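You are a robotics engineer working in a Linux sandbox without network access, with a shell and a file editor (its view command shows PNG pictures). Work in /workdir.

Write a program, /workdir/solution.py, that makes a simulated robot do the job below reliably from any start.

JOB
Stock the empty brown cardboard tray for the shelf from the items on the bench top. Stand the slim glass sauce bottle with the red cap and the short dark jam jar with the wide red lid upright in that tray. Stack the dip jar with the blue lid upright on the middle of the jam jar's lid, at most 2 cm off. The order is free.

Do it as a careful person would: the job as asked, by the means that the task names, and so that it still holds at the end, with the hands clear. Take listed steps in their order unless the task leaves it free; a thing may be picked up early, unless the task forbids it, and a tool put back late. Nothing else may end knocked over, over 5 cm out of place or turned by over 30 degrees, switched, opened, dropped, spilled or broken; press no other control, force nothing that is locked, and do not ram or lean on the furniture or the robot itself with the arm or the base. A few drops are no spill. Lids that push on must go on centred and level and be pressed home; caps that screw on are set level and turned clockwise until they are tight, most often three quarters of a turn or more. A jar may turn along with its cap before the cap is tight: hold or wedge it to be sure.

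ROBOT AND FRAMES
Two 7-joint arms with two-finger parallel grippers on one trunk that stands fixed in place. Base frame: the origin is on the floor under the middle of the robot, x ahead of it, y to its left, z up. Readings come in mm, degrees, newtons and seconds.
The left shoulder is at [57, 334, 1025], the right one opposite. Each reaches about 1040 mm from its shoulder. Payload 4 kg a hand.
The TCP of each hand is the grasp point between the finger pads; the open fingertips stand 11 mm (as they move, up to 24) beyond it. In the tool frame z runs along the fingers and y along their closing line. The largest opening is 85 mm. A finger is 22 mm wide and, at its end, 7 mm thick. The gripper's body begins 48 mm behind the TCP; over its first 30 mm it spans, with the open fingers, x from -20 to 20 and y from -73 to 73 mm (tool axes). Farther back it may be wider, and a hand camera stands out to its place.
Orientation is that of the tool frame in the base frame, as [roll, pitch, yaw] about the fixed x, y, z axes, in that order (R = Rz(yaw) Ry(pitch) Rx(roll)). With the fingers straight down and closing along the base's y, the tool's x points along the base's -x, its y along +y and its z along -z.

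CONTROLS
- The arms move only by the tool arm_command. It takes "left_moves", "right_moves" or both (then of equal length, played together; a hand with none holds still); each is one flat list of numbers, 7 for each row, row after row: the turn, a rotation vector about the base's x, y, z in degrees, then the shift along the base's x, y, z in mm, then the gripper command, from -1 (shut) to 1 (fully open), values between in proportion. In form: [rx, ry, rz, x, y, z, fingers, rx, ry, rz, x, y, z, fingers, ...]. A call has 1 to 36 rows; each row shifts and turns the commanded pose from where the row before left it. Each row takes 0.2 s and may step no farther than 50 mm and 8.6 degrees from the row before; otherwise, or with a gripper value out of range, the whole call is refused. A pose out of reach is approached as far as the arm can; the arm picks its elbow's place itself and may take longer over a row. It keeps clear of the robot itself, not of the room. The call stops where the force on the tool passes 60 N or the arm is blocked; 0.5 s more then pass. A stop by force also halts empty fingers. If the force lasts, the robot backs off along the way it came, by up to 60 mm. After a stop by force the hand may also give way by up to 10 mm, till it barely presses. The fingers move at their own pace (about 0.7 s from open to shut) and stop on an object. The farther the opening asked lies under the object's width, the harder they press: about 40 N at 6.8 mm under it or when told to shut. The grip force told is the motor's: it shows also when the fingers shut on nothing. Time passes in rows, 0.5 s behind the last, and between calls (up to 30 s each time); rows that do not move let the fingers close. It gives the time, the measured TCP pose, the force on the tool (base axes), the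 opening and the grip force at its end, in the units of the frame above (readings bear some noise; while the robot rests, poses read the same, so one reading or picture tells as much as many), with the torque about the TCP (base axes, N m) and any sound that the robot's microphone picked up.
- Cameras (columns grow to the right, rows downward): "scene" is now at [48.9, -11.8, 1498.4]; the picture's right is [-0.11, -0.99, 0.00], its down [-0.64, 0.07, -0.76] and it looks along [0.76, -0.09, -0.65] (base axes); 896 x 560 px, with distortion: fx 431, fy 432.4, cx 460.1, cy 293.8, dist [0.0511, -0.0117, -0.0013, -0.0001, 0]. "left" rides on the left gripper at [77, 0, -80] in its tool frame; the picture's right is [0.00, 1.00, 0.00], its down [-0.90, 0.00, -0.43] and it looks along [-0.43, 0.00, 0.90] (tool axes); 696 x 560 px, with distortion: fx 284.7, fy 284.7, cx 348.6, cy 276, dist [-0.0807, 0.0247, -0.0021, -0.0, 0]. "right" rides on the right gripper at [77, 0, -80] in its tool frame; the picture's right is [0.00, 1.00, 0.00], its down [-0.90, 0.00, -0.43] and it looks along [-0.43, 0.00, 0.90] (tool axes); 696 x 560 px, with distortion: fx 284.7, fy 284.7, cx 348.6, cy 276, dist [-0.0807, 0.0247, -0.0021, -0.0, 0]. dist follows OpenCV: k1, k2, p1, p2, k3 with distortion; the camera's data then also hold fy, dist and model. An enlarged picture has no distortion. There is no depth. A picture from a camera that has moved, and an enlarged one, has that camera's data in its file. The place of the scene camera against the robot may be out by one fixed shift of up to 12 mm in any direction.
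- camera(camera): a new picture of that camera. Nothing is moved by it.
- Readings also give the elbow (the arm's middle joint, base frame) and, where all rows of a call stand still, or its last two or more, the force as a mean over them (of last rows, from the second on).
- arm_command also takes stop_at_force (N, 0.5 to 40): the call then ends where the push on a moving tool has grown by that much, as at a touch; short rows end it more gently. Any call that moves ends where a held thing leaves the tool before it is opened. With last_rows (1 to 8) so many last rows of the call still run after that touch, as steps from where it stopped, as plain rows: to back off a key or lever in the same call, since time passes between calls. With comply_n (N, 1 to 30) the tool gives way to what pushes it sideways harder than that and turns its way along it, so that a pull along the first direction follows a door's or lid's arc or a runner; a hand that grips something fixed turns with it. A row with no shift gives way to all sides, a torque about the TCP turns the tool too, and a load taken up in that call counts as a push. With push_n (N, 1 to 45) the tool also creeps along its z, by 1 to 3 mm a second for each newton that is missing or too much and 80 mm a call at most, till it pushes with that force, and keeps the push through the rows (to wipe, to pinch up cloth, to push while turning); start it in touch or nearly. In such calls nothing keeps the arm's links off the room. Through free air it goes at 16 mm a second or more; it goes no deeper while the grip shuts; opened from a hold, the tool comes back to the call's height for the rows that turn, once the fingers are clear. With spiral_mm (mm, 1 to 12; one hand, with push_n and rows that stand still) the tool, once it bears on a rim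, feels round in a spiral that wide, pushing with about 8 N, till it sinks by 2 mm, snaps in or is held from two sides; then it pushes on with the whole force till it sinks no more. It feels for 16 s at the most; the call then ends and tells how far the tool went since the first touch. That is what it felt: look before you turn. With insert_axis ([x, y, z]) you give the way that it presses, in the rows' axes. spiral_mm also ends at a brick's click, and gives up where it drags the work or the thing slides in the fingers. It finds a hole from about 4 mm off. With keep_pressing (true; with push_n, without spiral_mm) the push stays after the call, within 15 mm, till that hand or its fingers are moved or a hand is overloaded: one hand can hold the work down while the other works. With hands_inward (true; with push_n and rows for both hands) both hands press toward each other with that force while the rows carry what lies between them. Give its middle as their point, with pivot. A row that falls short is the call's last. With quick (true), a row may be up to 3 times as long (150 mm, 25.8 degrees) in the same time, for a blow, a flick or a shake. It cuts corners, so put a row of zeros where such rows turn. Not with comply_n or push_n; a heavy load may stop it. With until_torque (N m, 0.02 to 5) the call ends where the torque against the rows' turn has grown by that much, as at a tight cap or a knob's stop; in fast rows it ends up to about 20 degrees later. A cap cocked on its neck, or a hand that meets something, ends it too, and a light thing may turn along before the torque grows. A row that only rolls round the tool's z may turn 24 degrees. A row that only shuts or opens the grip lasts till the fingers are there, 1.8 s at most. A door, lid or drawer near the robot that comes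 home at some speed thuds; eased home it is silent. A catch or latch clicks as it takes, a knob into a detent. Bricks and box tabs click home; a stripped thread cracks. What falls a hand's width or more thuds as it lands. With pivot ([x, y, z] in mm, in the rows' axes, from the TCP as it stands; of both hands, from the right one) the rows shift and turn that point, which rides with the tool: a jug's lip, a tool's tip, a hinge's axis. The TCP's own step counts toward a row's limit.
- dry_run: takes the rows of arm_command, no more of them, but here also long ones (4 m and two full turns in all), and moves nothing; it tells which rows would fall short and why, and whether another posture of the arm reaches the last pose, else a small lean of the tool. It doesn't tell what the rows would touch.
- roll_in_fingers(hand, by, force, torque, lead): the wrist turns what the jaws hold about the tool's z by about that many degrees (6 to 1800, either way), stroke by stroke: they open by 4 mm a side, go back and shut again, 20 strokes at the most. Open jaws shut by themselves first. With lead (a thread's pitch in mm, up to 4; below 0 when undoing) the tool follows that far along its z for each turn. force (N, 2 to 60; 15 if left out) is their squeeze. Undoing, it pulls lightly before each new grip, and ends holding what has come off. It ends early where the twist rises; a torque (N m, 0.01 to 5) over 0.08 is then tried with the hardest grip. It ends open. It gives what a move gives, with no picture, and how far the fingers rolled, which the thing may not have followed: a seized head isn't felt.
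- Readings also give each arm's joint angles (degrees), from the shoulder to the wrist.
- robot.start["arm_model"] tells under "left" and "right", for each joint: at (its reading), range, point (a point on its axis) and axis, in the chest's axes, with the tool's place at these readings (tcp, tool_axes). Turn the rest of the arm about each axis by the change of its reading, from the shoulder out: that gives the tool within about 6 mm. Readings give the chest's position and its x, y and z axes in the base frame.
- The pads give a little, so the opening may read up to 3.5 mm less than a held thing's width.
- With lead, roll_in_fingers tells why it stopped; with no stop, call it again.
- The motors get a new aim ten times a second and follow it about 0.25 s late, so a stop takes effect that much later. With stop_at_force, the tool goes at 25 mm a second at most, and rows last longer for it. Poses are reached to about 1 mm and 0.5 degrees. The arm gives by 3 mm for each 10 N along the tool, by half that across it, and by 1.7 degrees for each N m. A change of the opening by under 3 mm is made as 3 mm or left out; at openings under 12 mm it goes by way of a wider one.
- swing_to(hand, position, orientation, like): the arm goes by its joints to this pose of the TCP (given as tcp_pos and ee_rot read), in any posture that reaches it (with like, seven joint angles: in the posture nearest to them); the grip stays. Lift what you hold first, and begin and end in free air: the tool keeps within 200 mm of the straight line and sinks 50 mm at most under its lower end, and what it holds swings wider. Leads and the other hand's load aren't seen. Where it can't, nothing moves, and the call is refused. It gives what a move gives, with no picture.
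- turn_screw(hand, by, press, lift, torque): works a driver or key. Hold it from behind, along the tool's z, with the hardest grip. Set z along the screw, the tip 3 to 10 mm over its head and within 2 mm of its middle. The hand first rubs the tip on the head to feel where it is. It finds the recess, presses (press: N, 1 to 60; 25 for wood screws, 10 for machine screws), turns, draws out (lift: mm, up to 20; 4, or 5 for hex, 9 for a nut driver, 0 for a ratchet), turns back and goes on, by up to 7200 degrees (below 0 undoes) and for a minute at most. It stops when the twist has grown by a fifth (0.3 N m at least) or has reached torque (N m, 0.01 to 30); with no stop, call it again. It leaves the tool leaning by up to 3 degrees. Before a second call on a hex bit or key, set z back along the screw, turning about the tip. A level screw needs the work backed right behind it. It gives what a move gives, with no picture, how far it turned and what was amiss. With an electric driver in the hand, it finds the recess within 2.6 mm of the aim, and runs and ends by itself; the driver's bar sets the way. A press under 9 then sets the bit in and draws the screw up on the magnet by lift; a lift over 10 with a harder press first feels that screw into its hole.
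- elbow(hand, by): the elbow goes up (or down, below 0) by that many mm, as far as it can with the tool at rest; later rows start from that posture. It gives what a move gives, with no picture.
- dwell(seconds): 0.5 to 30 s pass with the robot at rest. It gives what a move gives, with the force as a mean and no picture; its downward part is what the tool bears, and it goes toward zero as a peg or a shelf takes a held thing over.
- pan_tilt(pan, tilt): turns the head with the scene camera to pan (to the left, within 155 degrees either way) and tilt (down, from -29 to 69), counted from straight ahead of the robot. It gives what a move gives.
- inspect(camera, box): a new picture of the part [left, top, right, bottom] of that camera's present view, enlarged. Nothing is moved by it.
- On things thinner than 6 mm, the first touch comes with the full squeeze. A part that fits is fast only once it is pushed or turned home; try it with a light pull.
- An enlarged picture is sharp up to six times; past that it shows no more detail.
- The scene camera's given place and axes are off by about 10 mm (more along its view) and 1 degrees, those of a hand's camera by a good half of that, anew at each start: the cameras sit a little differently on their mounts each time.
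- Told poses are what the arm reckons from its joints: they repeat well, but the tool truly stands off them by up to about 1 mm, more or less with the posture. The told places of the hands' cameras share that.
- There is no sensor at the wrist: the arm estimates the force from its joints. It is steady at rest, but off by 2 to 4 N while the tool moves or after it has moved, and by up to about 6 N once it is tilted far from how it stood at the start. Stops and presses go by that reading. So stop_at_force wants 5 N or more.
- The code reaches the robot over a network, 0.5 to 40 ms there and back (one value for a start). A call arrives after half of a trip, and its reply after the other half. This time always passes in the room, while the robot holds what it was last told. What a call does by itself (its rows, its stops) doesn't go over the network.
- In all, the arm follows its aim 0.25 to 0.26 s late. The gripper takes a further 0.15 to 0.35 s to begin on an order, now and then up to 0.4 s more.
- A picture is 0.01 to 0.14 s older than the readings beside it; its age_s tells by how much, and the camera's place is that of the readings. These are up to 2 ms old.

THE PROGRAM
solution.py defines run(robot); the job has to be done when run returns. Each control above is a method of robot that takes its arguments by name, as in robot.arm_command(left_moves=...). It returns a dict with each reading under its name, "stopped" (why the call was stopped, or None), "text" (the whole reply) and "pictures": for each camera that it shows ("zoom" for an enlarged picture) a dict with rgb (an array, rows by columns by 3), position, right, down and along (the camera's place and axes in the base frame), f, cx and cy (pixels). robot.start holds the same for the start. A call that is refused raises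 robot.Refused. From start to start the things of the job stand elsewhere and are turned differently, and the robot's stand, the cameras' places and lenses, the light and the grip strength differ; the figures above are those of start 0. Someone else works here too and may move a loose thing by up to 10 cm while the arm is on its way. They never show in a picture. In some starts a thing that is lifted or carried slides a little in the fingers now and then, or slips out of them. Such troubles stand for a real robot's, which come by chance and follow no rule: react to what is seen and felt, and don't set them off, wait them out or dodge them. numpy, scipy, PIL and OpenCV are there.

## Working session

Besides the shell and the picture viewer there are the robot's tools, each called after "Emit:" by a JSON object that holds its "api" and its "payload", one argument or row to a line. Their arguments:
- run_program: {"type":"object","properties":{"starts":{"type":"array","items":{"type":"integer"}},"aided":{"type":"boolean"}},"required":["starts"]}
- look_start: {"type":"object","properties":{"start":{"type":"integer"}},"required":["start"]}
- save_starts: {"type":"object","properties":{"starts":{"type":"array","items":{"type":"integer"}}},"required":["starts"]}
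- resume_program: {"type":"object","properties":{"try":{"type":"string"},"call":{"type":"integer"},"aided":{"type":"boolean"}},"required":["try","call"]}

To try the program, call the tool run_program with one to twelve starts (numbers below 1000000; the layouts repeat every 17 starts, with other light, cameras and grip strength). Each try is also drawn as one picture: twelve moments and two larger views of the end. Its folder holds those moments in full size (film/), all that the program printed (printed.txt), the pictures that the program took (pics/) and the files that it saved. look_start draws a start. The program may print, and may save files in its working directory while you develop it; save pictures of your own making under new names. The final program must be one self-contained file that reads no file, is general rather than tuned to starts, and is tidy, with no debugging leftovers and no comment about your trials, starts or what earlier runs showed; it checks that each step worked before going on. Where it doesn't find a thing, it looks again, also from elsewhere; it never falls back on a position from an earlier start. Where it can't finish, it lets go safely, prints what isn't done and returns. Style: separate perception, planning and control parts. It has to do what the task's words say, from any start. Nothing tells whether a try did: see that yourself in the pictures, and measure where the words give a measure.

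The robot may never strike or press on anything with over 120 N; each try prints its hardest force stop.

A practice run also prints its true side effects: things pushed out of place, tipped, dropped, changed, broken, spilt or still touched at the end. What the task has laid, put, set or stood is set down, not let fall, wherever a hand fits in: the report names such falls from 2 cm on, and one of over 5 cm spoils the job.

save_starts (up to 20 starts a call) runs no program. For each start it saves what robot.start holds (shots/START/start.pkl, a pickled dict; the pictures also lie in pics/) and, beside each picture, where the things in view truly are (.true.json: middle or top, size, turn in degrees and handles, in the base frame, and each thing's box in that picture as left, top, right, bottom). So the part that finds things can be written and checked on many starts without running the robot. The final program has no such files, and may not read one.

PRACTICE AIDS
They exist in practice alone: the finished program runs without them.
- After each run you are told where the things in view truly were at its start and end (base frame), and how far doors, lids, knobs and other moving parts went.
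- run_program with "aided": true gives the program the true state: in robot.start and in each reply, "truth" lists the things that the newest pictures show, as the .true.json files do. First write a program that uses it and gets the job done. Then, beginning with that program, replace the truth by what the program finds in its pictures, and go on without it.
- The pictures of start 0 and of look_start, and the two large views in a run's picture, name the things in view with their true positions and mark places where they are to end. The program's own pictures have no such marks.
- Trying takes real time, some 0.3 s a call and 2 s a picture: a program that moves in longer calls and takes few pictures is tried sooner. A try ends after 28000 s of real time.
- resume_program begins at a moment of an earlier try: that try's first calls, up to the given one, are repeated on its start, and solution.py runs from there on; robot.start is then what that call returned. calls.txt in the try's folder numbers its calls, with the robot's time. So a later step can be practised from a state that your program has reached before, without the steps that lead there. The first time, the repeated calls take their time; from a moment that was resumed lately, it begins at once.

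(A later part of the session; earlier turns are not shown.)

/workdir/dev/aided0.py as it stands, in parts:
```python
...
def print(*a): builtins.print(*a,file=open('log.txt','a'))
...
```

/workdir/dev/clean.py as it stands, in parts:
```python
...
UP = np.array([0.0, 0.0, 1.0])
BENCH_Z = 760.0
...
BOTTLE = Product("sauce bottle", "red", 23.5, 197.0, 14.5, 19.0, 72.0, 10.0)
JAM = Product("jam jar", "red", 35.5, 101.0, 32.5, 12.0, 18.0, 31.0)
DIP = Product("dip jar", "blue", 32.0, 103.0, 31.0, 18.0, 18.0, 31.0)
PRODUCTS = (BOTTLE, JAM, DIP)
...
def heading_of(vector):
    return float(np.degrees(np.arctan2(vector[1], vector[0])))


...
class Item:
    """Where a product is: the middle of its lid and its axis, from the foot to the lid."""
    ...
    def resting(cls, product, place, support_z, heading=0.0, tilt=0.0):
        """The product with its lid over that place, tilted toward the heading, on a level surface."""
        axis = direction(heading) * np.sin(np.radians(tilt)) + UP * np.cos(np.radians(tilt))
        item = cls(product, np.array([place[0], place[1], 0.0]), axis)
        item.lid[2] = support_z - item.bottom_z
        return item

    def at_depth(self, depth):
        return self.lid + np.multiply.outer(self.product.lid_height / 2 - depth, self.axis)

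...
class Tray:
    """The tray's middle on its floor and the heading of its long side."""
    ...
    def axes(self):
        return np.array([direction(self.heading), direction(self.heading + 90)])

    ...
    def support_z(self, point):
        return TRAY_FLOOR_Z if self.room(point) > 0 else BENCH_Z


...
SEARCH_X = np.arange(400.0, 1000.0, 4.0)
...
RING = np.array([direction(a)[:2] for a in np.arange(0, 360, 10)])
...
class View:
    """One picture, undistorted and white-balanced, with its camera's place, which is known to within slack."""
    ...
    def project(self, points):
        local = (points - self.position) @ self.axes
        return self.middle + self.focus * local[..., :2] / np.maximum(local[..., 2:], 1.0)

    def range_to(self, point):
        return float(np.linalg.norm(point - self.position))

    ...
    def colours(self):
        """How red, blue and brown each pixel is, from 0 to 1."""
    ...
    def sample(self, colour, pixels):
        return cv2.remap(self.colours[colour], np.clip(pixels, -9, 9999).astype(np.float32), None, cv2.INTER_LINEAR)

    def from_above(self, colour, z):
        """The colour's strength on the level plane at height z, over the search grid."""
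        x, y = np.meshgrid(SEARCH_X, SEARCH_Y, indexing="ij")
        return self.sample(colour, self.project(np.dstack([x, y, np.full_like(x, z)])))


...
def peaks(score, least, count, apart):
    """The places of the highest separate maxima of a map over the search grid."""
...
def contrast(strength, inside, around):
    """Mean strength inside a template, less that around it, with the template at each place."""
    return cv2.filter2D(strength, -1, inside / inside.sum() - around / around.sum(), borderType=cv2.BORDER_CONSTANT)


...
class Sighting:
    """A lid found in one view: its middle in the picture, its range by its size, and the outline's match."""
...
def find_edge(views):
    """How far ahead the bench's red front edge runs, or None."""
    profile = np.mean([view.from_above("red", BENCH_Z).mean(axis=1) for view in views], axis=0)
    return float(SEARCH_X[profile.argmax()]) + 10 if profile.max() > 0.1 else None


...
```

```bash
cd /workdir/dev && cat > recs.py <<'E'
import pickle, glob, cv2, numpy as np
def load(pattern='/workdir/runs/01[01]_start*/rec.pkl'):
    out={}
    for f in sorted(glob.glob(pattern)):
        r=pickle.load(open(f,'rb'))
        if r: out[f.split('/')[-2]]=r
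    return out
def pic(r):
    p=dict(r['pic']); p['rgb']=cv2.imdecode(p['rgb'],1); return p
if __name__=='__main__':
    R=load()
    for k,rs in R.items():
        st=[]
        for i,r in enumerate(rs):
            s=tuple((n,tuple(int(round(v/10)*10) for v in t['centre']),t.get('tilt')) for n,t in sorted(r['T'].items()) if t.get('tilt',0)>5)
            if not st or st[-1][0]!=s: st.append([s,i,1])
            else: st[-1][2]+=1
        print(k,len(rs),st)
E
python3 recs.py | cut -c1-700
```

```text
010_start100 94 [[(('B', (710, -250, 860), 15),), 0, 3], [(('B', (700, -250, 890), 12),), 3, 3], [(('B', (680, -510, 890), 12),), 6, 3], [(('B', (670, -510, 860), 12),), 9, 1], [(('B', (670, -510, 890), 12),), 10, 3], [(('B', (670, -510, 860), 12),), 13, 1], [(('B', (650, -420, 780), 90),), 14, 14], [(('B', (650, -420, 810), 90),), 28, 3], [(('B', (740, -240, 880), 39),), 31, 3], [(), 34, 60]]
010_start101 91 [[(('J', (640, 80, 820), 6),), 0, 3], [(), 3, 88]]
010_start102 76 [[(('B', (570, 60, 790), 90),), 0, 16], [(('B', (570, 60, 840), 90),), 16, 3], [(), 19, 57]]
010_start103 27 [[(), 0, 27]]
010_start104 27 [[(), 0, 27]]
010_start105 27 [[(), 0, 27]]
010_start106 27 [[(('D', (610, -250, 820), 25),), 0, 16], [(('D', (610, -250, 880), 25),), 16, 3], [(), 19, 8]]
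010_start107 51 [[(), 0, 51]]
011_start110 67 [[(('B', (700, -60, 790), 90),), 0, 18], [(('B', (710, -60, 790), 90),), 18, 1], [(('J', (770, 160, 800), 90),), 19, 48]]
011_start112 150 [[(('B', (780, -160, 800), 79),), 0, 70], [(('B', (780, -160, 800), 78),), 70, 10], [(('B', (790, -160, 800), 78),), 80, 70]]
011_start113 13 [[(('D', (650, -60, 810), 61),), 0, 13]]
011_start114 139 [[(('J', (620, 90, 800), 90),), 0, 9], [(('J', (610, 90, 800), 90),), 9, 3], [(('J', (600, 90, 800), 90),), 12, 1], [(('D', (570, 10, 800), 90),), 13, 126]]
011_start116 59 [[(('J', (770, 290, 800), 90),), 0, 59]]
011_start117 67 [[(('B', (670, 20, 790), 90),), 0, 19], [(('J', (710, 10, 800), 90),), 19, 48]]
```

```bash
cd /workdir/dev && cat > m1.py <<'E'
from recs import *
import runpy
S=runpy.run_path('clean.py'); View=S['View']
R=load()
sel=[('011_start110',19),('011_start116',0),('011_start117',19),('011_start114',0),('011_start114',13),('011_start112',0),('011_start113',0),('010_start106',0)]
rows=[]
for k,i0 in sel:
    row=[]
    rs=R[k][i0:i0+40]
    picks=[next(r for r in rs if r['cam']==c) for c in ('scene','left','right')]
    T=[t for t in rs[0]['T'].values() if t.get('tilt',0)>5][0]; c=np.array(T['centre'])
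    picks.append(min(rs,key=lambda r:abs(np.linalg.norm(np.array(r['pic']['position'])-c)-190)))
    for r in picks:
        v=View(r['cam'],pic(r),r['mounts'][r['cam']],7)
        px=v.project(c); s=v.focus[0]*125/v.range_to(c)
        M=np.array([[100/s,0,100-px[0]*100/s],[0,100/s,100-px[1]*100/s]])
        row.append(cv2.warpAffine(v.rgb,M,(200,200),flags=cv2.INTER_CUBIC))
    rows.append(np.hstack(row))
im=np.hstack([np.vstack(rows[:4]),np.vstack(rows[4:])])
cv2.imwrite('/tmp/m1.png',im[...,::-1])
E
python3 m1.py
```

```text
(no output)
```

View /tmp/m1.png

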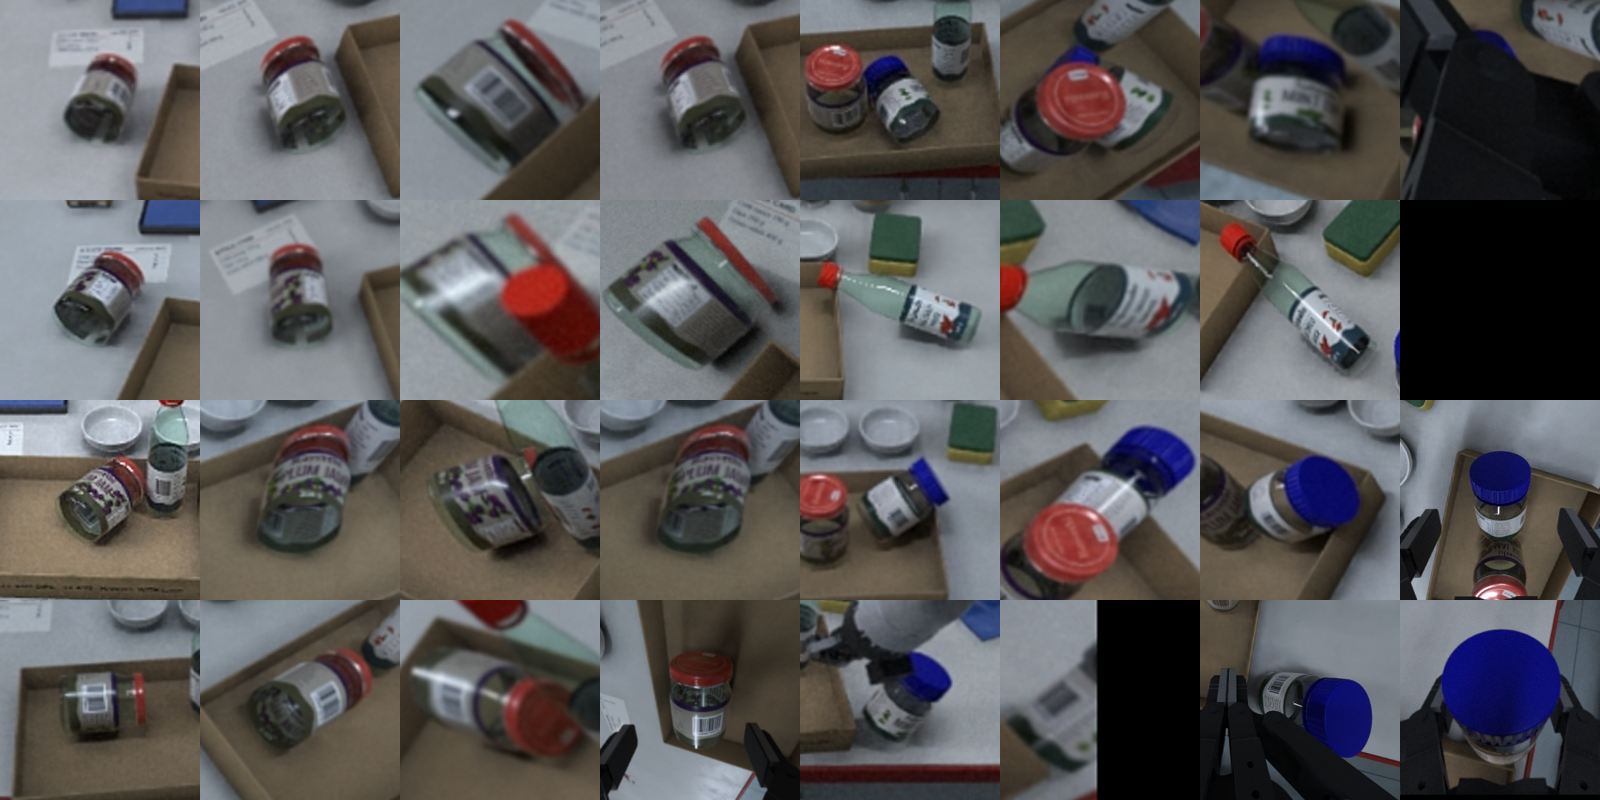

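```bash
cd /workdir/dev && cat > f1.py <<'E'
from recs import *
exec(open('clean.py').read())
from scipy.optimize import minimize
R=load()
def patch_rgb(v,c,half=90,cell=1.5):
    px=v.project(c); s=v.range_to(c)/v.focus[0]/cell
    g=np.arange(-half,half)/s
    rgb=v.rgb
    if s<0.7: rgb=cv2.GaussianBlur(rgb,(0,0),0.4/s)
    P=(px+np.dstack(np.meshgrid(g,g))).astype(np.float32)
    return cv2.remap(rgb,P,None,cv2.INTER_LINEAR),P
def solid(v,rgb,P):
    f=np.log(cv2.GaussianBlur(rgb.astype(np.float32),(0,0),0.8)+12)
    k=lambda n:cv2.getStructuringElement(cv2.MORPH_ELLIPSE,(n,n))
    busy=cv2.morphologyEx(f,cv2.MORPH_GRADIENT,k(3)).max(axis=2)
    busy=np.clip((busy-0.06)/0.15,0,1)
    busy=cv2.morphologyEx(busy,cv2.MORPH_CLOSE,k(15))
    return busy*(1-v.sample('brown',P))
sel=[('011_start110',19),('011_start116',0),('011_start117',19),('011_start114',0),('011_start114',13),('011_start112',0),('011_start113',0),('010_start100',14)]
rows=[]
for k,i0 in sel:
    row=[]
    rs=R[k][i0:i0+40]
    picks=[next(r for r in rs if r['cam']==c) for c in ('scene','left')]
    T=[t for t in rs[0]['T'].values() if t.get('tilt',0)>5][0]; c=np.array(T['centre'])
    picks.append(min(rs,key=lambda r:abs(np.linalg.norm(np.array(r['pic']['position'])-c)-230)))
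    for r in picks:
        v=View(r['cam'],pic(r),r['mounts'][r['cam']],7)
        rgb,P=patch_rgb(v,c,70,2.0)
        s=solid(v,rgb,P); col=np.maximum(v.sample('red',P),v.sample('blue',P))
        row.append(np.hstack([rgb,np.dstack([np.maximum(s*.7,col)*255,s*180*(1-col),s*180*(1-col)]).astype(np.uint8)]))
    rows.append(np.hstack(row))
im=np.hstack([np.vstack(rows[:4]),np.vstack(rows[4:])])
cv2.imwrite('/tmp/m1.png',im[...,::-1])
print([ (t['name'],t.get('size')) for t in R['011_start110'][19]['truth']])
E
python3 f1.py
```

```text
[('red chilli sauce bottle', [47.0, 47.0, 194.0]), ('delivery tray', [284.0, 194.0]), ('small jam jar', [71.0, 71.0, 98.0]), ('mint dip jar', [64.0, 64.0, 100.0]), ('small jam lid', [65.0, 65.0, 12.0]), ('mint dip lid', [62.0, 62.0, 18.0]), ('red chilli sauce cap', [29.0, 29.0, 19.0])]
```

View /tmp/m1.png

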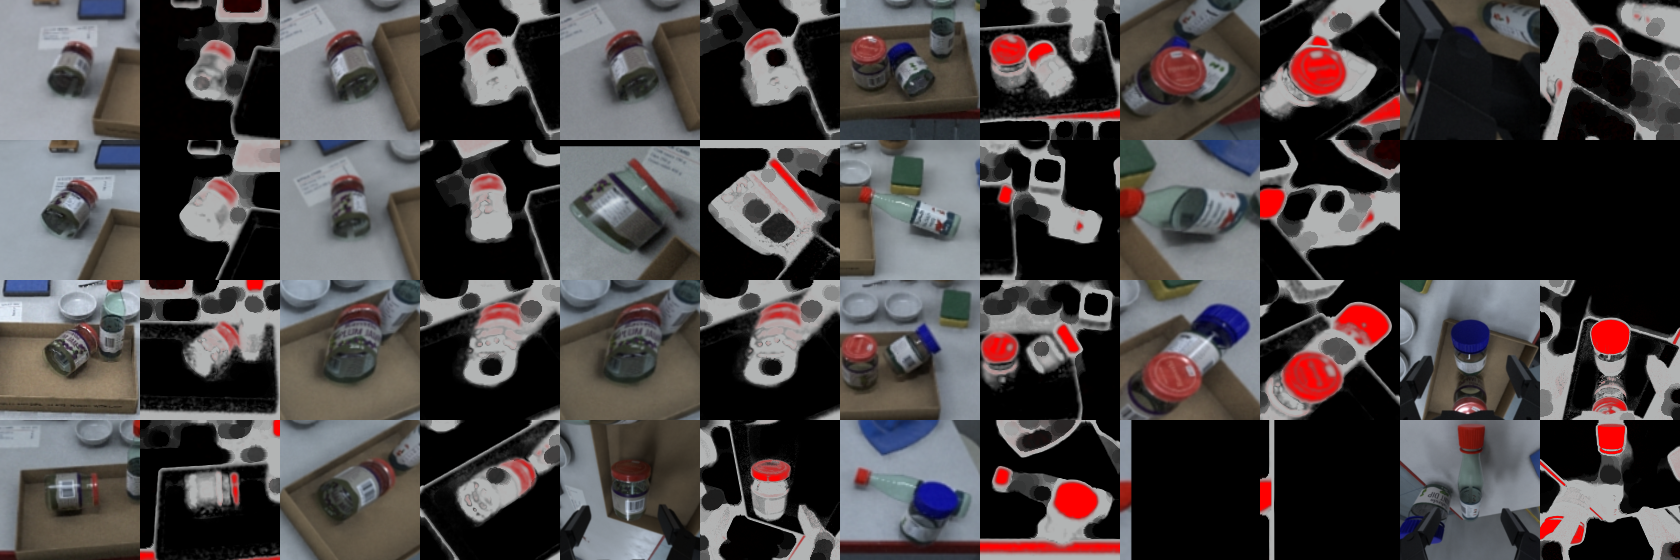

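```bash
cd /workdir/dev && cat > fall.py <<'E'
def ring_round(item, depth, radius):
    across = np.cross(item.axis, [1.0, 0.0, 0.0] if abs(item.axis[0]) < 0.7 else [0.0, 1.0, 0.0])
    across /= np.linalg.norm(across)
    return item.at_depth(depth) + radius * RING @ np.array([across, np.cross(item.axis, across)])


class Patch:
    """A view round a lid, resampled to a fixed scale, in which a drawn item is compared with what is seen."""
    CELL = 2.0

    def __init__(self, view, product, lid):
        self.view = view
        half = int((product.height + 50) / self.CELL)
        self.scale = view.range_to(lid) / view.focus[0] / self.CELL
        self.corner = view.project(lid) - half / self.scale
        cells = np.dstack(np.meshgrid(np.arange(2 * half), np.arange(2 * half)))
        pixels = (self.corner + cells / self.scale).astype(np.float32)
        smooth = cv2.GaussianBlur(view.rgb, (0, 0), 0.8 / self.scale)
        shade = np.log(cv2.remap(smooth, pixels, None, cv2.INTER_LINEAR, borderMode=cv2.BORDER_REPLICATE) + 12.0)
        edges = cv2.morphologyEx(shade, cv2.MORPH_GRADIENT, np.ones((3, 3))).max(axis=2)
        busy = cv2.morphologyEx(np.clip((edges - 0.1) / 0.15, 0, 1), cv2.MORPH_CLOSE, np.ones((11, 11)))
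        self.busy = (busy * (1 - view.sample("brown", pixels))).astype(np.float32)
        near = np.linalg.norm(cells - half, axis=2) * self.CELL < product.lid_radius + 25
        self.colour = view.sample(product.colour, pixels) * near

    def draw(self, *rings):
        cells = (self.view.project(np.vstack(rings)) - self.corner) * self.scale
        mask = np.zeros(self.busy.shape, np.uint8)
        cv2.fillConvexPoly(mask, cv2.convexHull(np.clip(cells * 16, -9999, 9999).astype(np.int32)), 255, cv2.LINE_AA, 4)
        return mask.astype(np.float32) / 255

    def match(self, item, parts=False):
        p = item.product
        lid = self.draw(ring_round(item, 0, p.lid_radius - 1.5), ring_round(item, p.lid_height - 1, p.lid_radius - 1.5))
        body = self.draw(ring_round(item, p.shoulder_depth + 12, p.radius), ring_round(item, p.height, p.radius))
        round_body = self.draw(ring_round(item, p.shoulder_depth, p.radius + 14), ring_round(item, p.height + 14, p.radius + 14))
        round_body *= (1 - body) * (1 - lid)
        if item.axis @ (self.view.position - item.lid) < 0:
            lid *= 1 - body
        overlap = np.vdot(lid, self.colour) / (np.linalg.norm(lid) * np.linalg.norm(self.colour) + 1)
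        stands_out = np.vdot(body, self.busy) / (body.sum() + 1) - 0.5 * np.vdot(round_body, self.busy) / (round_body.sum() + 1)
        return (overlap, stands_out) if parts else overlap * (0.6 + 0.5 * stands_out)


def sight_fallen(view, product, seed, support_z):
    """The tilted or lying item that best explains a patch of the lid's colour."""
    patch = Patch(view, product, seed)
    ray = (seed - view.position) / (seed[2] - view.position[2])

    def item_at(values):
        dx, dy, heading, tilt = values
        item = Item.resting(product, seed, BENCH_Z, heading, tilt)
        item.lid += UP * (support_z(item.foot) - BENCH_Z)
        item.lid[:2] += ray[:2] * (item.lid[2] - seed[2]) + [dx, dy]
        return item

    def misfit(values):
        return 0.03 * min(abs(values[3] - 90) / 15, 1) - patch.match(item_at(values))

    starts = sorted(((0, 0, heading, tilt) for heading in range(0, 360, 20) for tilt in (90, 60, 25)), key=misfit)
    best = min((minimize(misfit, start, method="Nelder-Mead", options={
        "initial_simplex": start + np.vstack([np.zeros(4), np.diag([8, 8, 15, -12])]), "maxfev": 110})
        for start in starts[:3]), key=lambda result: result.fun)
    item = item_at(best.x)
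    item.doubt = view.slack * (0.1 + view.range_to(item.lid) / 1000) / max(-best.fun, 0.1) ** 2
    s = Sighting(view, item, view.project(item.lid), view.range_to(item.lid), -best.fun)
    s.parts = patch.match(item, True)
    return s


def fallen_seeds(view, product):
    z = BENCH_Z + product.radius
    span = np.arange(-16, 17) * CELL
    radius = np.hypot(*np.meshgrid(span, span)) / product.lid_radius
    score = contrast(view.from_above(product.colour, z), radius < 1, (radius > 1.4) & (radius < 2))
    return [seed + UP * z for seed in peaks(score, 0.07, 6, 2 * product.lid_radius)]
E
cat > f2.py <<'E'
from recs import *
import sys,time
exec(open('clean.py').read())
from scipy.optimize import minimize
exec(open('fall.py').read())
from multiprocessing import Pool
cv2.setNumThreads(1)
R=load()
LID={'red chilli sauce cap':BOTTLE,'small jam lid':JAM,'mint dip lid':DIP}
BODY={'red chilli sauce bottle':BOTTLE,'small jam jar':JAM,'mint dip jar':DIP}
def truths(rs,i):
    out={}
    for r in rs[max(0,i-3):i+1]:
        L={LID[t['name']]:t for t in r['truth'] if t['name'] in LID}; B={BODY[t['name']]:t for t in r['truth'] if t['name'] in BODY}
        for p in B:
            if p in L:
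                l=np.array(L[p]['centre']); a=l-B[p]['centre']; out[p]=Item(p,l,a/np.linalg.norm(a))
    return out
jobs=[];seen=set()
for k,rs in R.items():
    for i,r in enumerate(rs):
        for p,it in truths(rs,i).items():
            key=(k,p.name,r['cam'],tuple((np.array(r['pic']['position'])/25).round()),tuple((it.lid/15).round()))
            if it.tilt>20 and it.bottom_z<770 and key not in seen and any(LID.get(t['name']) is p for t in r['truth']): seen.add(key); jobs.append((k,i,PRODUCTS.index(p)))
def work(j):
    k,i,pi=j; p=PRODUCTS[pi]; r=R[k][i]; TT=truths(R[k],i); it=TT[p]
    v=View(r['cam'],pic(r),r['mounts'][r['cam']],7); tray=Tray(*r['tray'])
    t=time.time(); out=[]
    for seed in fallen_seeds(v,p):
        if any(o.product is not p and np.linalg.norm(v.project(o.lid)-v.project(seed))<v.focus[0]*o.product.lid_radius/v.range_to(o.lid) for o in TT.values()): continue
        s=sight_fallen(v,p,seed,tray.support_z)
        out.append((s.match,np.linalg.norm(s.item.lid-it.lid),np.degrees(np.arccos(np.clip(s.item.axis@it.axis,-1,1))),s.item.tilt,np.linalg.norm(s.item.at_depth(p.shoulder_depth+13)-it.at_depth(p.shoulder_depth+13)),s.parts,s.item.lid))
    good=[o for o in out if o[1]<70]; bad=[o for o in out if o[1]>=70]
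    g=max(good,key=lambda o:o[0],default=None); b=max(bad,key=lambda o:o[0],default=None)
    return f"{k[-3:]} {i:3d} {p.name[:3]}/{it.tilt:.0f} {r['cam'][0]}{'c' if r['cam'] in r['calibrated'] else ' '} d{v.range_to(it.lid):4.0f} "+(f"m{g[0]:.2f} e{g[4]:3.0f} a{g[2]:3.0f} t{g[3]:3.0f}" if g else 'none')+(f" | bad {b[0]:.2f} {b[6][:2].astype(int)}" if b and b[0]>.35 else '')
if __name__=='__main__':
    t=time.time()
    with Pool(8) as P: res=P.map(work,jobs)
    open('/tmp/f2.txt','w').write('\n'.join(res)); print(len(res),time.time()-t)
E
nproc; OMP_NUM_THREADS=1 OPENBLAS_NUM_THREADS=1 python3 f2.py; cat /tmp/f2.txt | paste - - | column -t -s$'\t'
```

```text
2
90 39.50054597854614bash: column: command not found
```

```bash
cat /tmp/f2.txt
```

```text
100  14 sau/91 rc d 361 none | bad 0.79 [ 712 -603]
100  15 sau/91 s  d1013 m0.88 e126 a 96 t114 | bad 0.67 [ 535 -538]
100  16 sau/91 l  d 879 none | bad 0.75 [ 469 -180]
100  17 sau/91 rc d 455 m0.97 e  5 a  2 t 89 | bad 0.86 [ 572 -563]
100  20 sau/91 rc d 303 m0.91 e 13 a  8 t 83 | bad 0.61 [ 703 -510]
100  23 sau/91 rc d 113 m0.90 e  7 a  4 t 86 | bad 0.39 [ 578 -493]
100  26 sau/91 rc d  57 m0.83 e  4 a  3 t 88
100  27 sau/90 rc d  58 m0.87 e 88 a 72 t 87 | bad 0.39 [ 486 -638]
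102   0 sau/91 s  d 893 m0.90 e  2 a  0 t 91 | bad 0.84 [ 322 -428]
102   1 sau/91 lc d 376 none | bad 0.70 [655 421]
102   2 sau/91 r  d 700 m0.88 e 20 a  1 t 90 | bad 0.81 [ 561 -563]
102   4 sau/91 lc d 487 m0.95 e 20 a  8 t 83 | bad 0.85 [491  34]
102   7 sau/91 lc d 297 m0.98 e  7 a  1 t 90 | bad 0.66 [523 -74]
102  10 sau/91 lc d 109 m0.89 e  7 a  4 t 86 | bad 0.40 [591 -94]
102  13 sau/91 lc d  52 m0.84 e  4 a  2 t 89
106   0 dip/24 sc d 898 m0.84 e  7 a  5 t 25 | bad 0.61 [867  94]
106   1 dip/24 lc d 772 none | bad 0.65 [888 157]
106   2 dip/24 rc d 189 m0.86 e  6 a  3 t 27 | bad 0.55 [ 780 -379]
106   5 dip/24 rc d 400 m0.79 e 13 a 27 t 37 | bad 0.71 [873  27]
106   7 dip/24 lc d 298 m0.75 e 10 a 32 t 27
106  10 dip/24 lc d 176 m0.73 e 11 a 17 t 39
106  13 dip/24 lc d  95 m0.72 e 22 a 42 t 49 | bad 0.71 [ 783 -406]
110   6 sau/91 sc d 986 m0.87 e  4 a  1 t 91 | bad 0.65 [ 503 -459]
110   7 sau/91 l  d 501 m0.97 e 20 a  7 t 83 | bad 0.67 [720 222]
110   8 sau/91 rc d 636 m0.90 e  3 a  1 t 91 | bad 0.84 [ 588 -584]
110  10 sau/91 l  d 604 m0.96 e 15 a  7 t 85 | bad 0.77 [528  28]
110  11 sau/91 rc d 309 m0.95 e 18 a 10 t 80 | bad 0.61 [ 602 -327]
110  14 sau/91 rc d 122 m0.90 e  3 a  2 t 89 | bad 0.47 [ 616 -440]
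110  17 sau/91 rc d  65 m0.81 e  2 a  1 t 90
110  19 jam/89 sc d1064 none | bad 0.81 [ 418 -436]
110  20 jam/89 lc d 580 m0.82 e  4 a  6 t 88 | bad 0.80 [510 -75]
110  21 jam/89 rc d 759 m0.81 e  3 a  4 t 90 | bad 0.81 [ 601 -618]
112   9 sau/79 sc d1004 m0.88 e 22 a  8 t 72 | bad 0.69 [474 637]
112  10 sau/79 l  d 459 m0.90 e 26 a  9 t 70 | bad 0.88 [733 254]
112  11 sau/79 rc d 604 m0.89 e 20 a  6 t 73 | bad 0.85 [ 589 -580]
112  12 sau/79 l  d 477 m0.86 e 14 a  5 t 76 | bad 0.45 [655 189]
112  13 sau/79 l  d 470 m0.88 e  5 a  1 t 78 | bad 0.43 [607 334]
112  14 sau/79 l  d 364 none | bad 0.44 [656 266]
112  15 sau/79 l  d 422 none | bad 0.57 [944 548]
112  20 sau/79 lc d 380 none | bad 0.41 [650 215]
112  23 sau/79 lc d 350 none | bad 0.71 [736 285]
112  39 sau/79 lc d 374 m0.92 e 19 a  7 t 71 | bad 0.46 [ 618 -272]
112  42 sau/79 lc d 267 m0.77 e  8 a  2 t 77
112  45 sau/79 lc d 221 m0.41 e134 a162 t 90 | bad 0.57 [777 125]
112  61 sau/79 lc d 683 m0.84 e 15 a  7 t 84 | bad 0.85 [749  22]
112  62 sau/79 rc d 315 m0.92 e 15 a  8 t 71 | bad 0.47 [ 663 -335]
112  65 sau/79 rc d 159 m0.92 e 11 a  5 t 74 | bad 0.39 [ 633 -116]
112  68 sau/79 rc d  81 m0.84 e  8 a  7 t 76
112  72 sau/78 rc d 315 m0.91 e 15 a  7 t 71 | bad 0.45 [ 663 -338]
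112  84 sau/78 lc d 273 m0.79 e  5 a  1 t 77
112 112 sau/78 lc d 241 m0.96 e 19 a  7 t 71
112 127 sau/78 rc d 412 m0.95 e 30 a 12 t 66 | bad 0.74 [742   6]
112 130 sau/78 rc d 309 m0.81 e 34 a  7 t 71 | bad 0.42 [ 604 -387]
112 133 sau/78 rc d 269 none | bad 0.36 [ 620 -148]
112 135 sau/78 rc d 356 m0.78 e 21 a 12 t 69 | bad 0.50 [943 520]
113   0 dip/60 sc d 926 m0.76 e  6 a 10 t 69 | bad 0.62 [819 138]
113   1 dip/60 lc d 656 m0.83 e 22 a 42 t 18 | bad 0.67 [845 199]
113   2 dip/60 rc d 515 m0.82 e  8 a  6 t 57 | bad 0.63 [893 161]
113   5 dip/60 rc d 307 m0.92 e  6 a  5 t 56 | bad 0.65 [899 164]
113   8 dip/60 rc d 176 m0.85 e  5 a  2 t 58 | bad 0.61 [846  83]
113  11 dip/60 rc d  97 m0.68 e 57 a 30 t 90
114   0 jam/89 sc d 918 none | bad 0.76 [ 360 -490]
114   1 jam/89 lc d 569 m0.88 e  8 a  5 t 85 | bad 0.68 [475 -44]
114   2 jam/89 rc d 626 m0.82 e  4 a  2 t 90 | bad 0.76 [ 570 -613]
114   5 jam/89 rc d 316 m0.88 e  1 a  2 t 91
114   8 jam/89 rc d 165 m0.95 e  1 a  2 t 90
114   9 jam/89 sc d 906 none | bad 0.56 [435 540]
114  10 jam/89 lc d 563 m0.84 e  7 a  8 t 96 | bad 0.70 [474 -49]
114  11 jam/89 rc d  99 m0.87 e  3 a  2 t 88
114  19 dip/90 sc d 910 m0.81 e 29 a 22 t 69 | bad 0.63 [887 181]
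114  20 dip/90 lc d 506 none
114  21 dip/90 rc d 623 m0.85 e  5 a  2 t 90 | bad 0.63 [887 148]
114  74 dip/90 lc d 506 m0.46 e 11 a110 t134
116   0 jam/89 sc d1072 none | bad 0.76 [ 380 -459]
116   1 jam/89 lc d 536 m0.91 e  6 a  2 t 87 | bad 0.75 [489 -47]
116   2 jam/89 rc d 845 m0.76 e 23 a 85 t133 | bad 0.74 [ 508 -533]
116   8 jam/89 rc d 453 m0.86 e  2 a  1 t 90 | bad 0.48 [ 576 -233]
116  11 jam/89 rc d 425 m0.83 e  2 a  1 t 89 | bad 0.46 [ 580 -209]
116  14 jam/89 rc d 390 m0.75 e  3 a  1 t 90 | bad 0.39 [ 586 -156]
116  16 jam/89 rc d 433 m0.84 e  2 a  1 t 89 | bad 0.50 [ 577 -216]
117   6 sau/91 sc d 948 m0.92 e  4 a  1 t 91 | bad 0.75 [ 357 -370]
117   7 sau/91 l  d 466 none | bad 0.57 [904 492]
117   8 sau/91 rc d 694 m0.95 e  3 a  1 t 90 | bad 0.82 [ 575 -592]
117  10 sau/91 l  d 546 m0.96 e  8 a  5 t 86 | bad 0.77 [512 -12]
117  11 sau/91 rc d 334 m0.93 e 24 a 13 t 78 | bad 0.81 [ 561 -145]
117  14 sau/91 rc d 138 m0.94 e  8 a  5 t 86 | bad 0.38 [571  10]
117  17 sau/91 rc d  81 m0.85 e  5 a  3 t 87
117  19 jam/89 sc d 986 m0.87 e 12 a 11 t 81 | bad 0.78 [ 379 -511]
117  20 jam/89 lc d 642 m0.85 e  9 a  7 t 82 | bad 0.77 [518 -38]
117  21 jam/89 rc d 618 none | bad 0.80 [ 585 -624]
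```

```bash
cd /workdir/dev && python3 - <<'E'
s=open('fall.py').read()
a=s.index('def sight_fallen'); 
s=s[:a]+'''def sight_fallen(view, product, seed, support_z, last=None):
    """The tilted or lying item that best explains a patch of the lid's colour."""
    patch = Patch(view, product, seed)
    ray = (seed - view.position) / (seed[2] - view.position[2])

    def item_at(values):
        dx, dy, heading, tilt = values
        item = Item.resting(product, seed, BENCH_Z, heading, tilt)
        item.lid += UP * (support_z(item.foot) - BENCH_Z)
        item.lid[:2] += ray[:2] * (item.lid[2] - seed[2]) + [dx, dy]
        return item

    def misfit(values):
        return 0.05 * min(abs(values[3] - 90) / 8, 1) - patch.match(item_at(values))

    starts = sorted(((0, 0, heading, tilt) for heading in range(0, 360, 20) for tilt in (90, 60, 25)), key=misfit)[:2]
    if last and last.fallen:
        starts.append((0, 0, heading_of(last.axis), last.tilt))
    simplex = np.vstack([np.zeros(4), np.diag([8, 8, 15, -12])])
    best = min((minimize(misfit, start, method="Nelder-Mead", options={"initial_simplex": start + simplex, "maxfev": 120})
                for start in starts), key=lambda result: result.fun)
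    item = item_at(best.x)
    item.doubt = view.slack * (0.1 + view.range_to(item.lid) / 1000) / max(-best.fun, 0.1) ** 2
    s = Sighting(view, item, view.project(item.lid), view.range_to(item.lid), -best.fun)
    s.parts = patch.match(item, True)
    return s


def fallen_seeds(view, product, edge_x):
    """Where the lid would be, on the lying product, for each patch of its colour that is of about its size."""
    _, _, boxes, middles = cv2.connectedComponentsWithStats((view.colours[product.colour] > 0.35).astype(np.uint8))
    rays = np.c_[(middles - view.middle) / view.focus, np.ones(len(middles))] @ view.axes.T
    depths = (BENCH_Z + product.radius - view.position[2]) / np.minimum(rays[:, 2], -0.1)
    seeds = view.position + depths[:, None] * rays
    pixel = depths / view.focus[0] / (2 * product.lid_radius)
    length, area = boxes[:, 2:4].max(axis=1) * pixel, boxes[:, 4] * pixel ** 2
    return seeds[(length > 0.5) & (length < 2.6) & (area > 0.06) & (seeds[:, 0] > edge_x) & (seeds[:, 0] < SEARCH_X[-1])]
'''
s=s.replace("< product.lid_radius + 25","< 2 * product.lid_radius + 20")
open('fall.py','w').write(s)
s=open('f2.py').read()
s=s.replace("fallen_seeds(v,p)","fallen_seeds(v,p,EDGE[k])").replace("tray.support_z)","tray.support_z,it if v.range_to(it.lid)<200 else None)")
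s=s.replace("def work","EDGE={k:find_edge([View(r['cam'],pic(r),r['mounts'][r['cam']],7) for r in rs if r['cam']=='scene'][:1]) for k,rs in R.items() if any(j[0]==k for j in jobs)}\ndef work").replace("Pool(8)","Pool(2)")
open('f2.py','w').write(s)
E
OMP_NUM_THREADS=1 OPENBLAS_NUM_THREADS=1 python3 f2.py; grep -v "sau.*[0-9]$" /tmp/f2.txt; echo; grep "sau.*[0-9]$" /tmp/f2.txt | awk '{printf "%s;",$0} END{print ""}' | sed 's/sau//g; s/  */ /g'
```

```text
90 13.524011850357056
100  14 sau/91 rc d 361 none
100  15 sau/91 s  d1013 m0.82 e  4 a  1 t 90 | bad 0.70 [ 759 1187]
100  16 sau/91 l  d 879 none | bad 0.75 [ 647 -179]
100  23 sau/91 rc d 113 m0.89 e  6 a  4 t 87 | bad 0.36 [ 577 -485]
102   0 sau/91 s  d 893 none | bad 0.86 [526 136]
102   1 sau/91 lc d 376 none | bad 0.52 [643 403]
102   2 sau/91 r  d 700 m0.89 e 19 a  1 t 90 | bad 0.37 [582  20]
102   4 sau/91 lc d 487 m0.92 e 16 a  6 t 84 | bad 0.46 [586 -29]
102   7 sau/91 lc d 297 m0.97 e  7 a  1 t 90 | bad 0.42 [586 -21]
102  10 sau/91 lc d 109 m0.87 e  7 a  4 t 87 | bad 0.39 [585 -52]
106   0 dip/24 sc d 898 m0.82 e  6 a  5 t 25
106   1 dip/24 lc d 772 none
106   2 dip/24 rc d 189 m0.84 e  6 a  1 t 25
106   5 dip/24 rc d 400 m0.77 e 12 a 27 t 37
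106   7 dip/24 lc d 298 m0.77 e 10 a 18 t 39
106  10 dip/24 lc d 176 m0.71 e 11 a 17 t 39
106  13 dip/24 lc d  95 m0.63 e 17 a 30 t 46
110   6 sau/91 sc d 986 m0.87 e  4 a  1 t 90 | bad 0.77 [ 788 1265]
110   7 sau/91 l  d 501 m0.95 e  4 a  1 t 89 | bad 0.52 [952 490]
110  19 jam/89 sc d1064 m0.79 e 10 a  5 t 87 | bad 0.72 [ 773 1029]
110  20 jam/89 lc d 580 m0.81 e  4 a  6 t 90 | bad 0.47 [ 791 -309]
110  21 jam/89 rc d 759 m0.85 e  2 a  3 t 90 | bad 0.66 [ 610 -616]
112   9 sau/79 sc d1004 m0.86 e 24 a  9 t 71 | bad 0.62 [738 966]
112  10 sau/79 l  d 459 m0.88 e 25 a  9 t 70 | bad 0.66 [933 543]
112  11 sau/79 rc d 604 m0.87 e 21 a  6 t 73 | bad 0.36 [ 757 -204]
112  12 sau/79 l  d 477 none | bad 0.86 [806 -21]
112  13 sau/79 l  d 470 none | bad 0.85 [797 -12]
112  14 sau/79 l  d 364 none | bad 0.36 [611 445]
112  15 sau/79 l  d 422 none | bad 0.55 [941 542]
112  20 sau/79 lc d 380 none | bad 0.35 [626 387]
112  23 sau/79 lc d 350 none
112  61 sau/79 lc d 683 none | bad 0.84 [749  23]
112 133 sau/78 rc d 269 none
112 135 sau/78 rc d 356 m0.76 e 23 a 12 t 68 | bad 0.49 [943 520]
113   0 dip/60 sc d 926 m0.74 e  6 a 10 t 69
113   1 dip/60 lc d 656 m0.83 e 22 a 43 t 17
113   2 dip/60 rc d 515 m0.80 e  8 a  6 t 58
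113   5 dip/60 rc d 307 m0.90 e  6 a  4 t 56
113   8 dip/60 rc d 176 m0.83 e  5 a  2 t 58
113  11 dip/60 rc d  97 m0.66 e  3 a  0 t 60
114   0 jam/89 sc d 918 m0.86 e  2 a  1 t 90 | bad 0.66 [ 768 1040]
114   1 jam/89 lc d 569 m0.86 e  4 a  3 t 88
114   2 jam/89 rc d 626 m0.82 e  4 a  2 t 90 | bad 0.64 [ 574 -611]
114   5 jam/89 rc d 316 m0.88 e  1 a  1 t 90 | bad 0.51 [ 804 1100]
114   8 jam/89 rc d 165 m0.95 e  1 a  1 t 90
114   9 jam/89 sc d 906 none | bad 0.67 [ 769 1039]
114  10 jam/89 lc d 563 m0.68 e 47 a 39 t 51
114  11 jam/89 rc d  99 m0.87 e  3 a  3 t 88
114  19 dip/90 sc d 910 m0.79 e 33 a 25 t 66
114  20 dip/90 lc d 506 none
114  21 dip/90 rc d 623 m0.85 e  6 a  1 t 90
114  74 dip/90 lc d 506 m0.34 e 58 a126 t 90
116   0 jam/89 sc d1072 m0.92 e  4 a  2 t 90 | bad 0.69 [854 -16]
116   1 jam/89 lc d 536 m0.91 e  4 a  1 t 90 | bad 0.68 [ 769 -260]
116   2 jam/89 rc d 845 m0.78 e 24 a 57 t 90
116   8 jam/89 rc d 453 m0.86 e  2 a  1 t 90
116  11 jam/89 rc d 425 m0.85 e  2 a  1 t 90
116  14 jam/89 rc d 390 m0.81 e  3 a  2 t 90
116  16 jam/89 rc d 433 m0.85 e  2 a  1 t 89
117   6 sau/91 sc d 948 m0.91 e  5 a  1 t 90 | bad 0.58 [ 687 -916]
117   7 sau/91 l  d 466 none | bad 0.54 [900 488]
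117   8 sau/91 rc d 694 m0.94 e  3 a  1 t 90 | bad 0.57 [791 463]
117  19 jam/89 sc d 986 m0.81 e 47 a 47 t 52 | bad 0.54 [767 951]
117  20 jam/89 lc d 642 m0.82 e  7 a  5 t 85
117  21 jam/89 rc d 618 none | bad 0.66 [ 588 -622]

100 17 /91 rc d 455 m0.97 e 4 a 2 t 90;100 20 /91 rc d 303 m0.88 e 11 a 7 t 84;100 26 /91 rc d 57 m0.83 e 3 a 2 t 88;100 27 /90 rc d 58 m0.83 e 4 a 2 t 88;102 13 /91 lc d 52 m0.85 e 4 a 2 t 89;110 8 /91 rc d 636 m0.90 e 2 a 1 t 90;110 10 /91 l d 604 m0.94 e 10 a 5 t 86;110 11 /91 rc d 309 m0.92 e 2 a 1 t 90;110 14 /91 rc d 122 m0.90 e 2 a 1 t 90;110 17 /91 rc d 65 m0.81 e 2 a 1 t 90;112 39 /79 lc d 374 m0.90 e 19 a 8 t 71;112 42 /79 lc d 267 m0.82 e 32 a 10 t 69;112 45 /79 lc d 221 m0.41 e133 a162 t 90;112 62 /79 rc d 315 m0.90 e 15 a 8 t 71;112 65 /79 rc d 159 m0.90 e 11 a 5 t 74;112 68 /79 rc d 81 m0.82 e 7 a 6 t 76;112 72 /78 rc d 315 m0.89 e 15 a 8 t 70;112 84 /78 lc d 273 m0.81 e 29 a 13 t 70;112 112 /78 lc d 241 m0.94 e 20 a 7 t 71;112 127 /78 rc d 412 m0.93 e 28 a 11 t 67;112 130 /78 rc d 309 m0.83 e 34 a 7 t 71;117 10 /91 l d 546 m0.94 e 7 a 4 t 87;117 11 /91 rc d 334 m0.92 e 1 a 1 t 90;117 14 /91 rc d 138 m0.92 e 7 a 5 t 86;117 17 /91 rc d 81 m0.84 e 5 a 3 t 88;
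```

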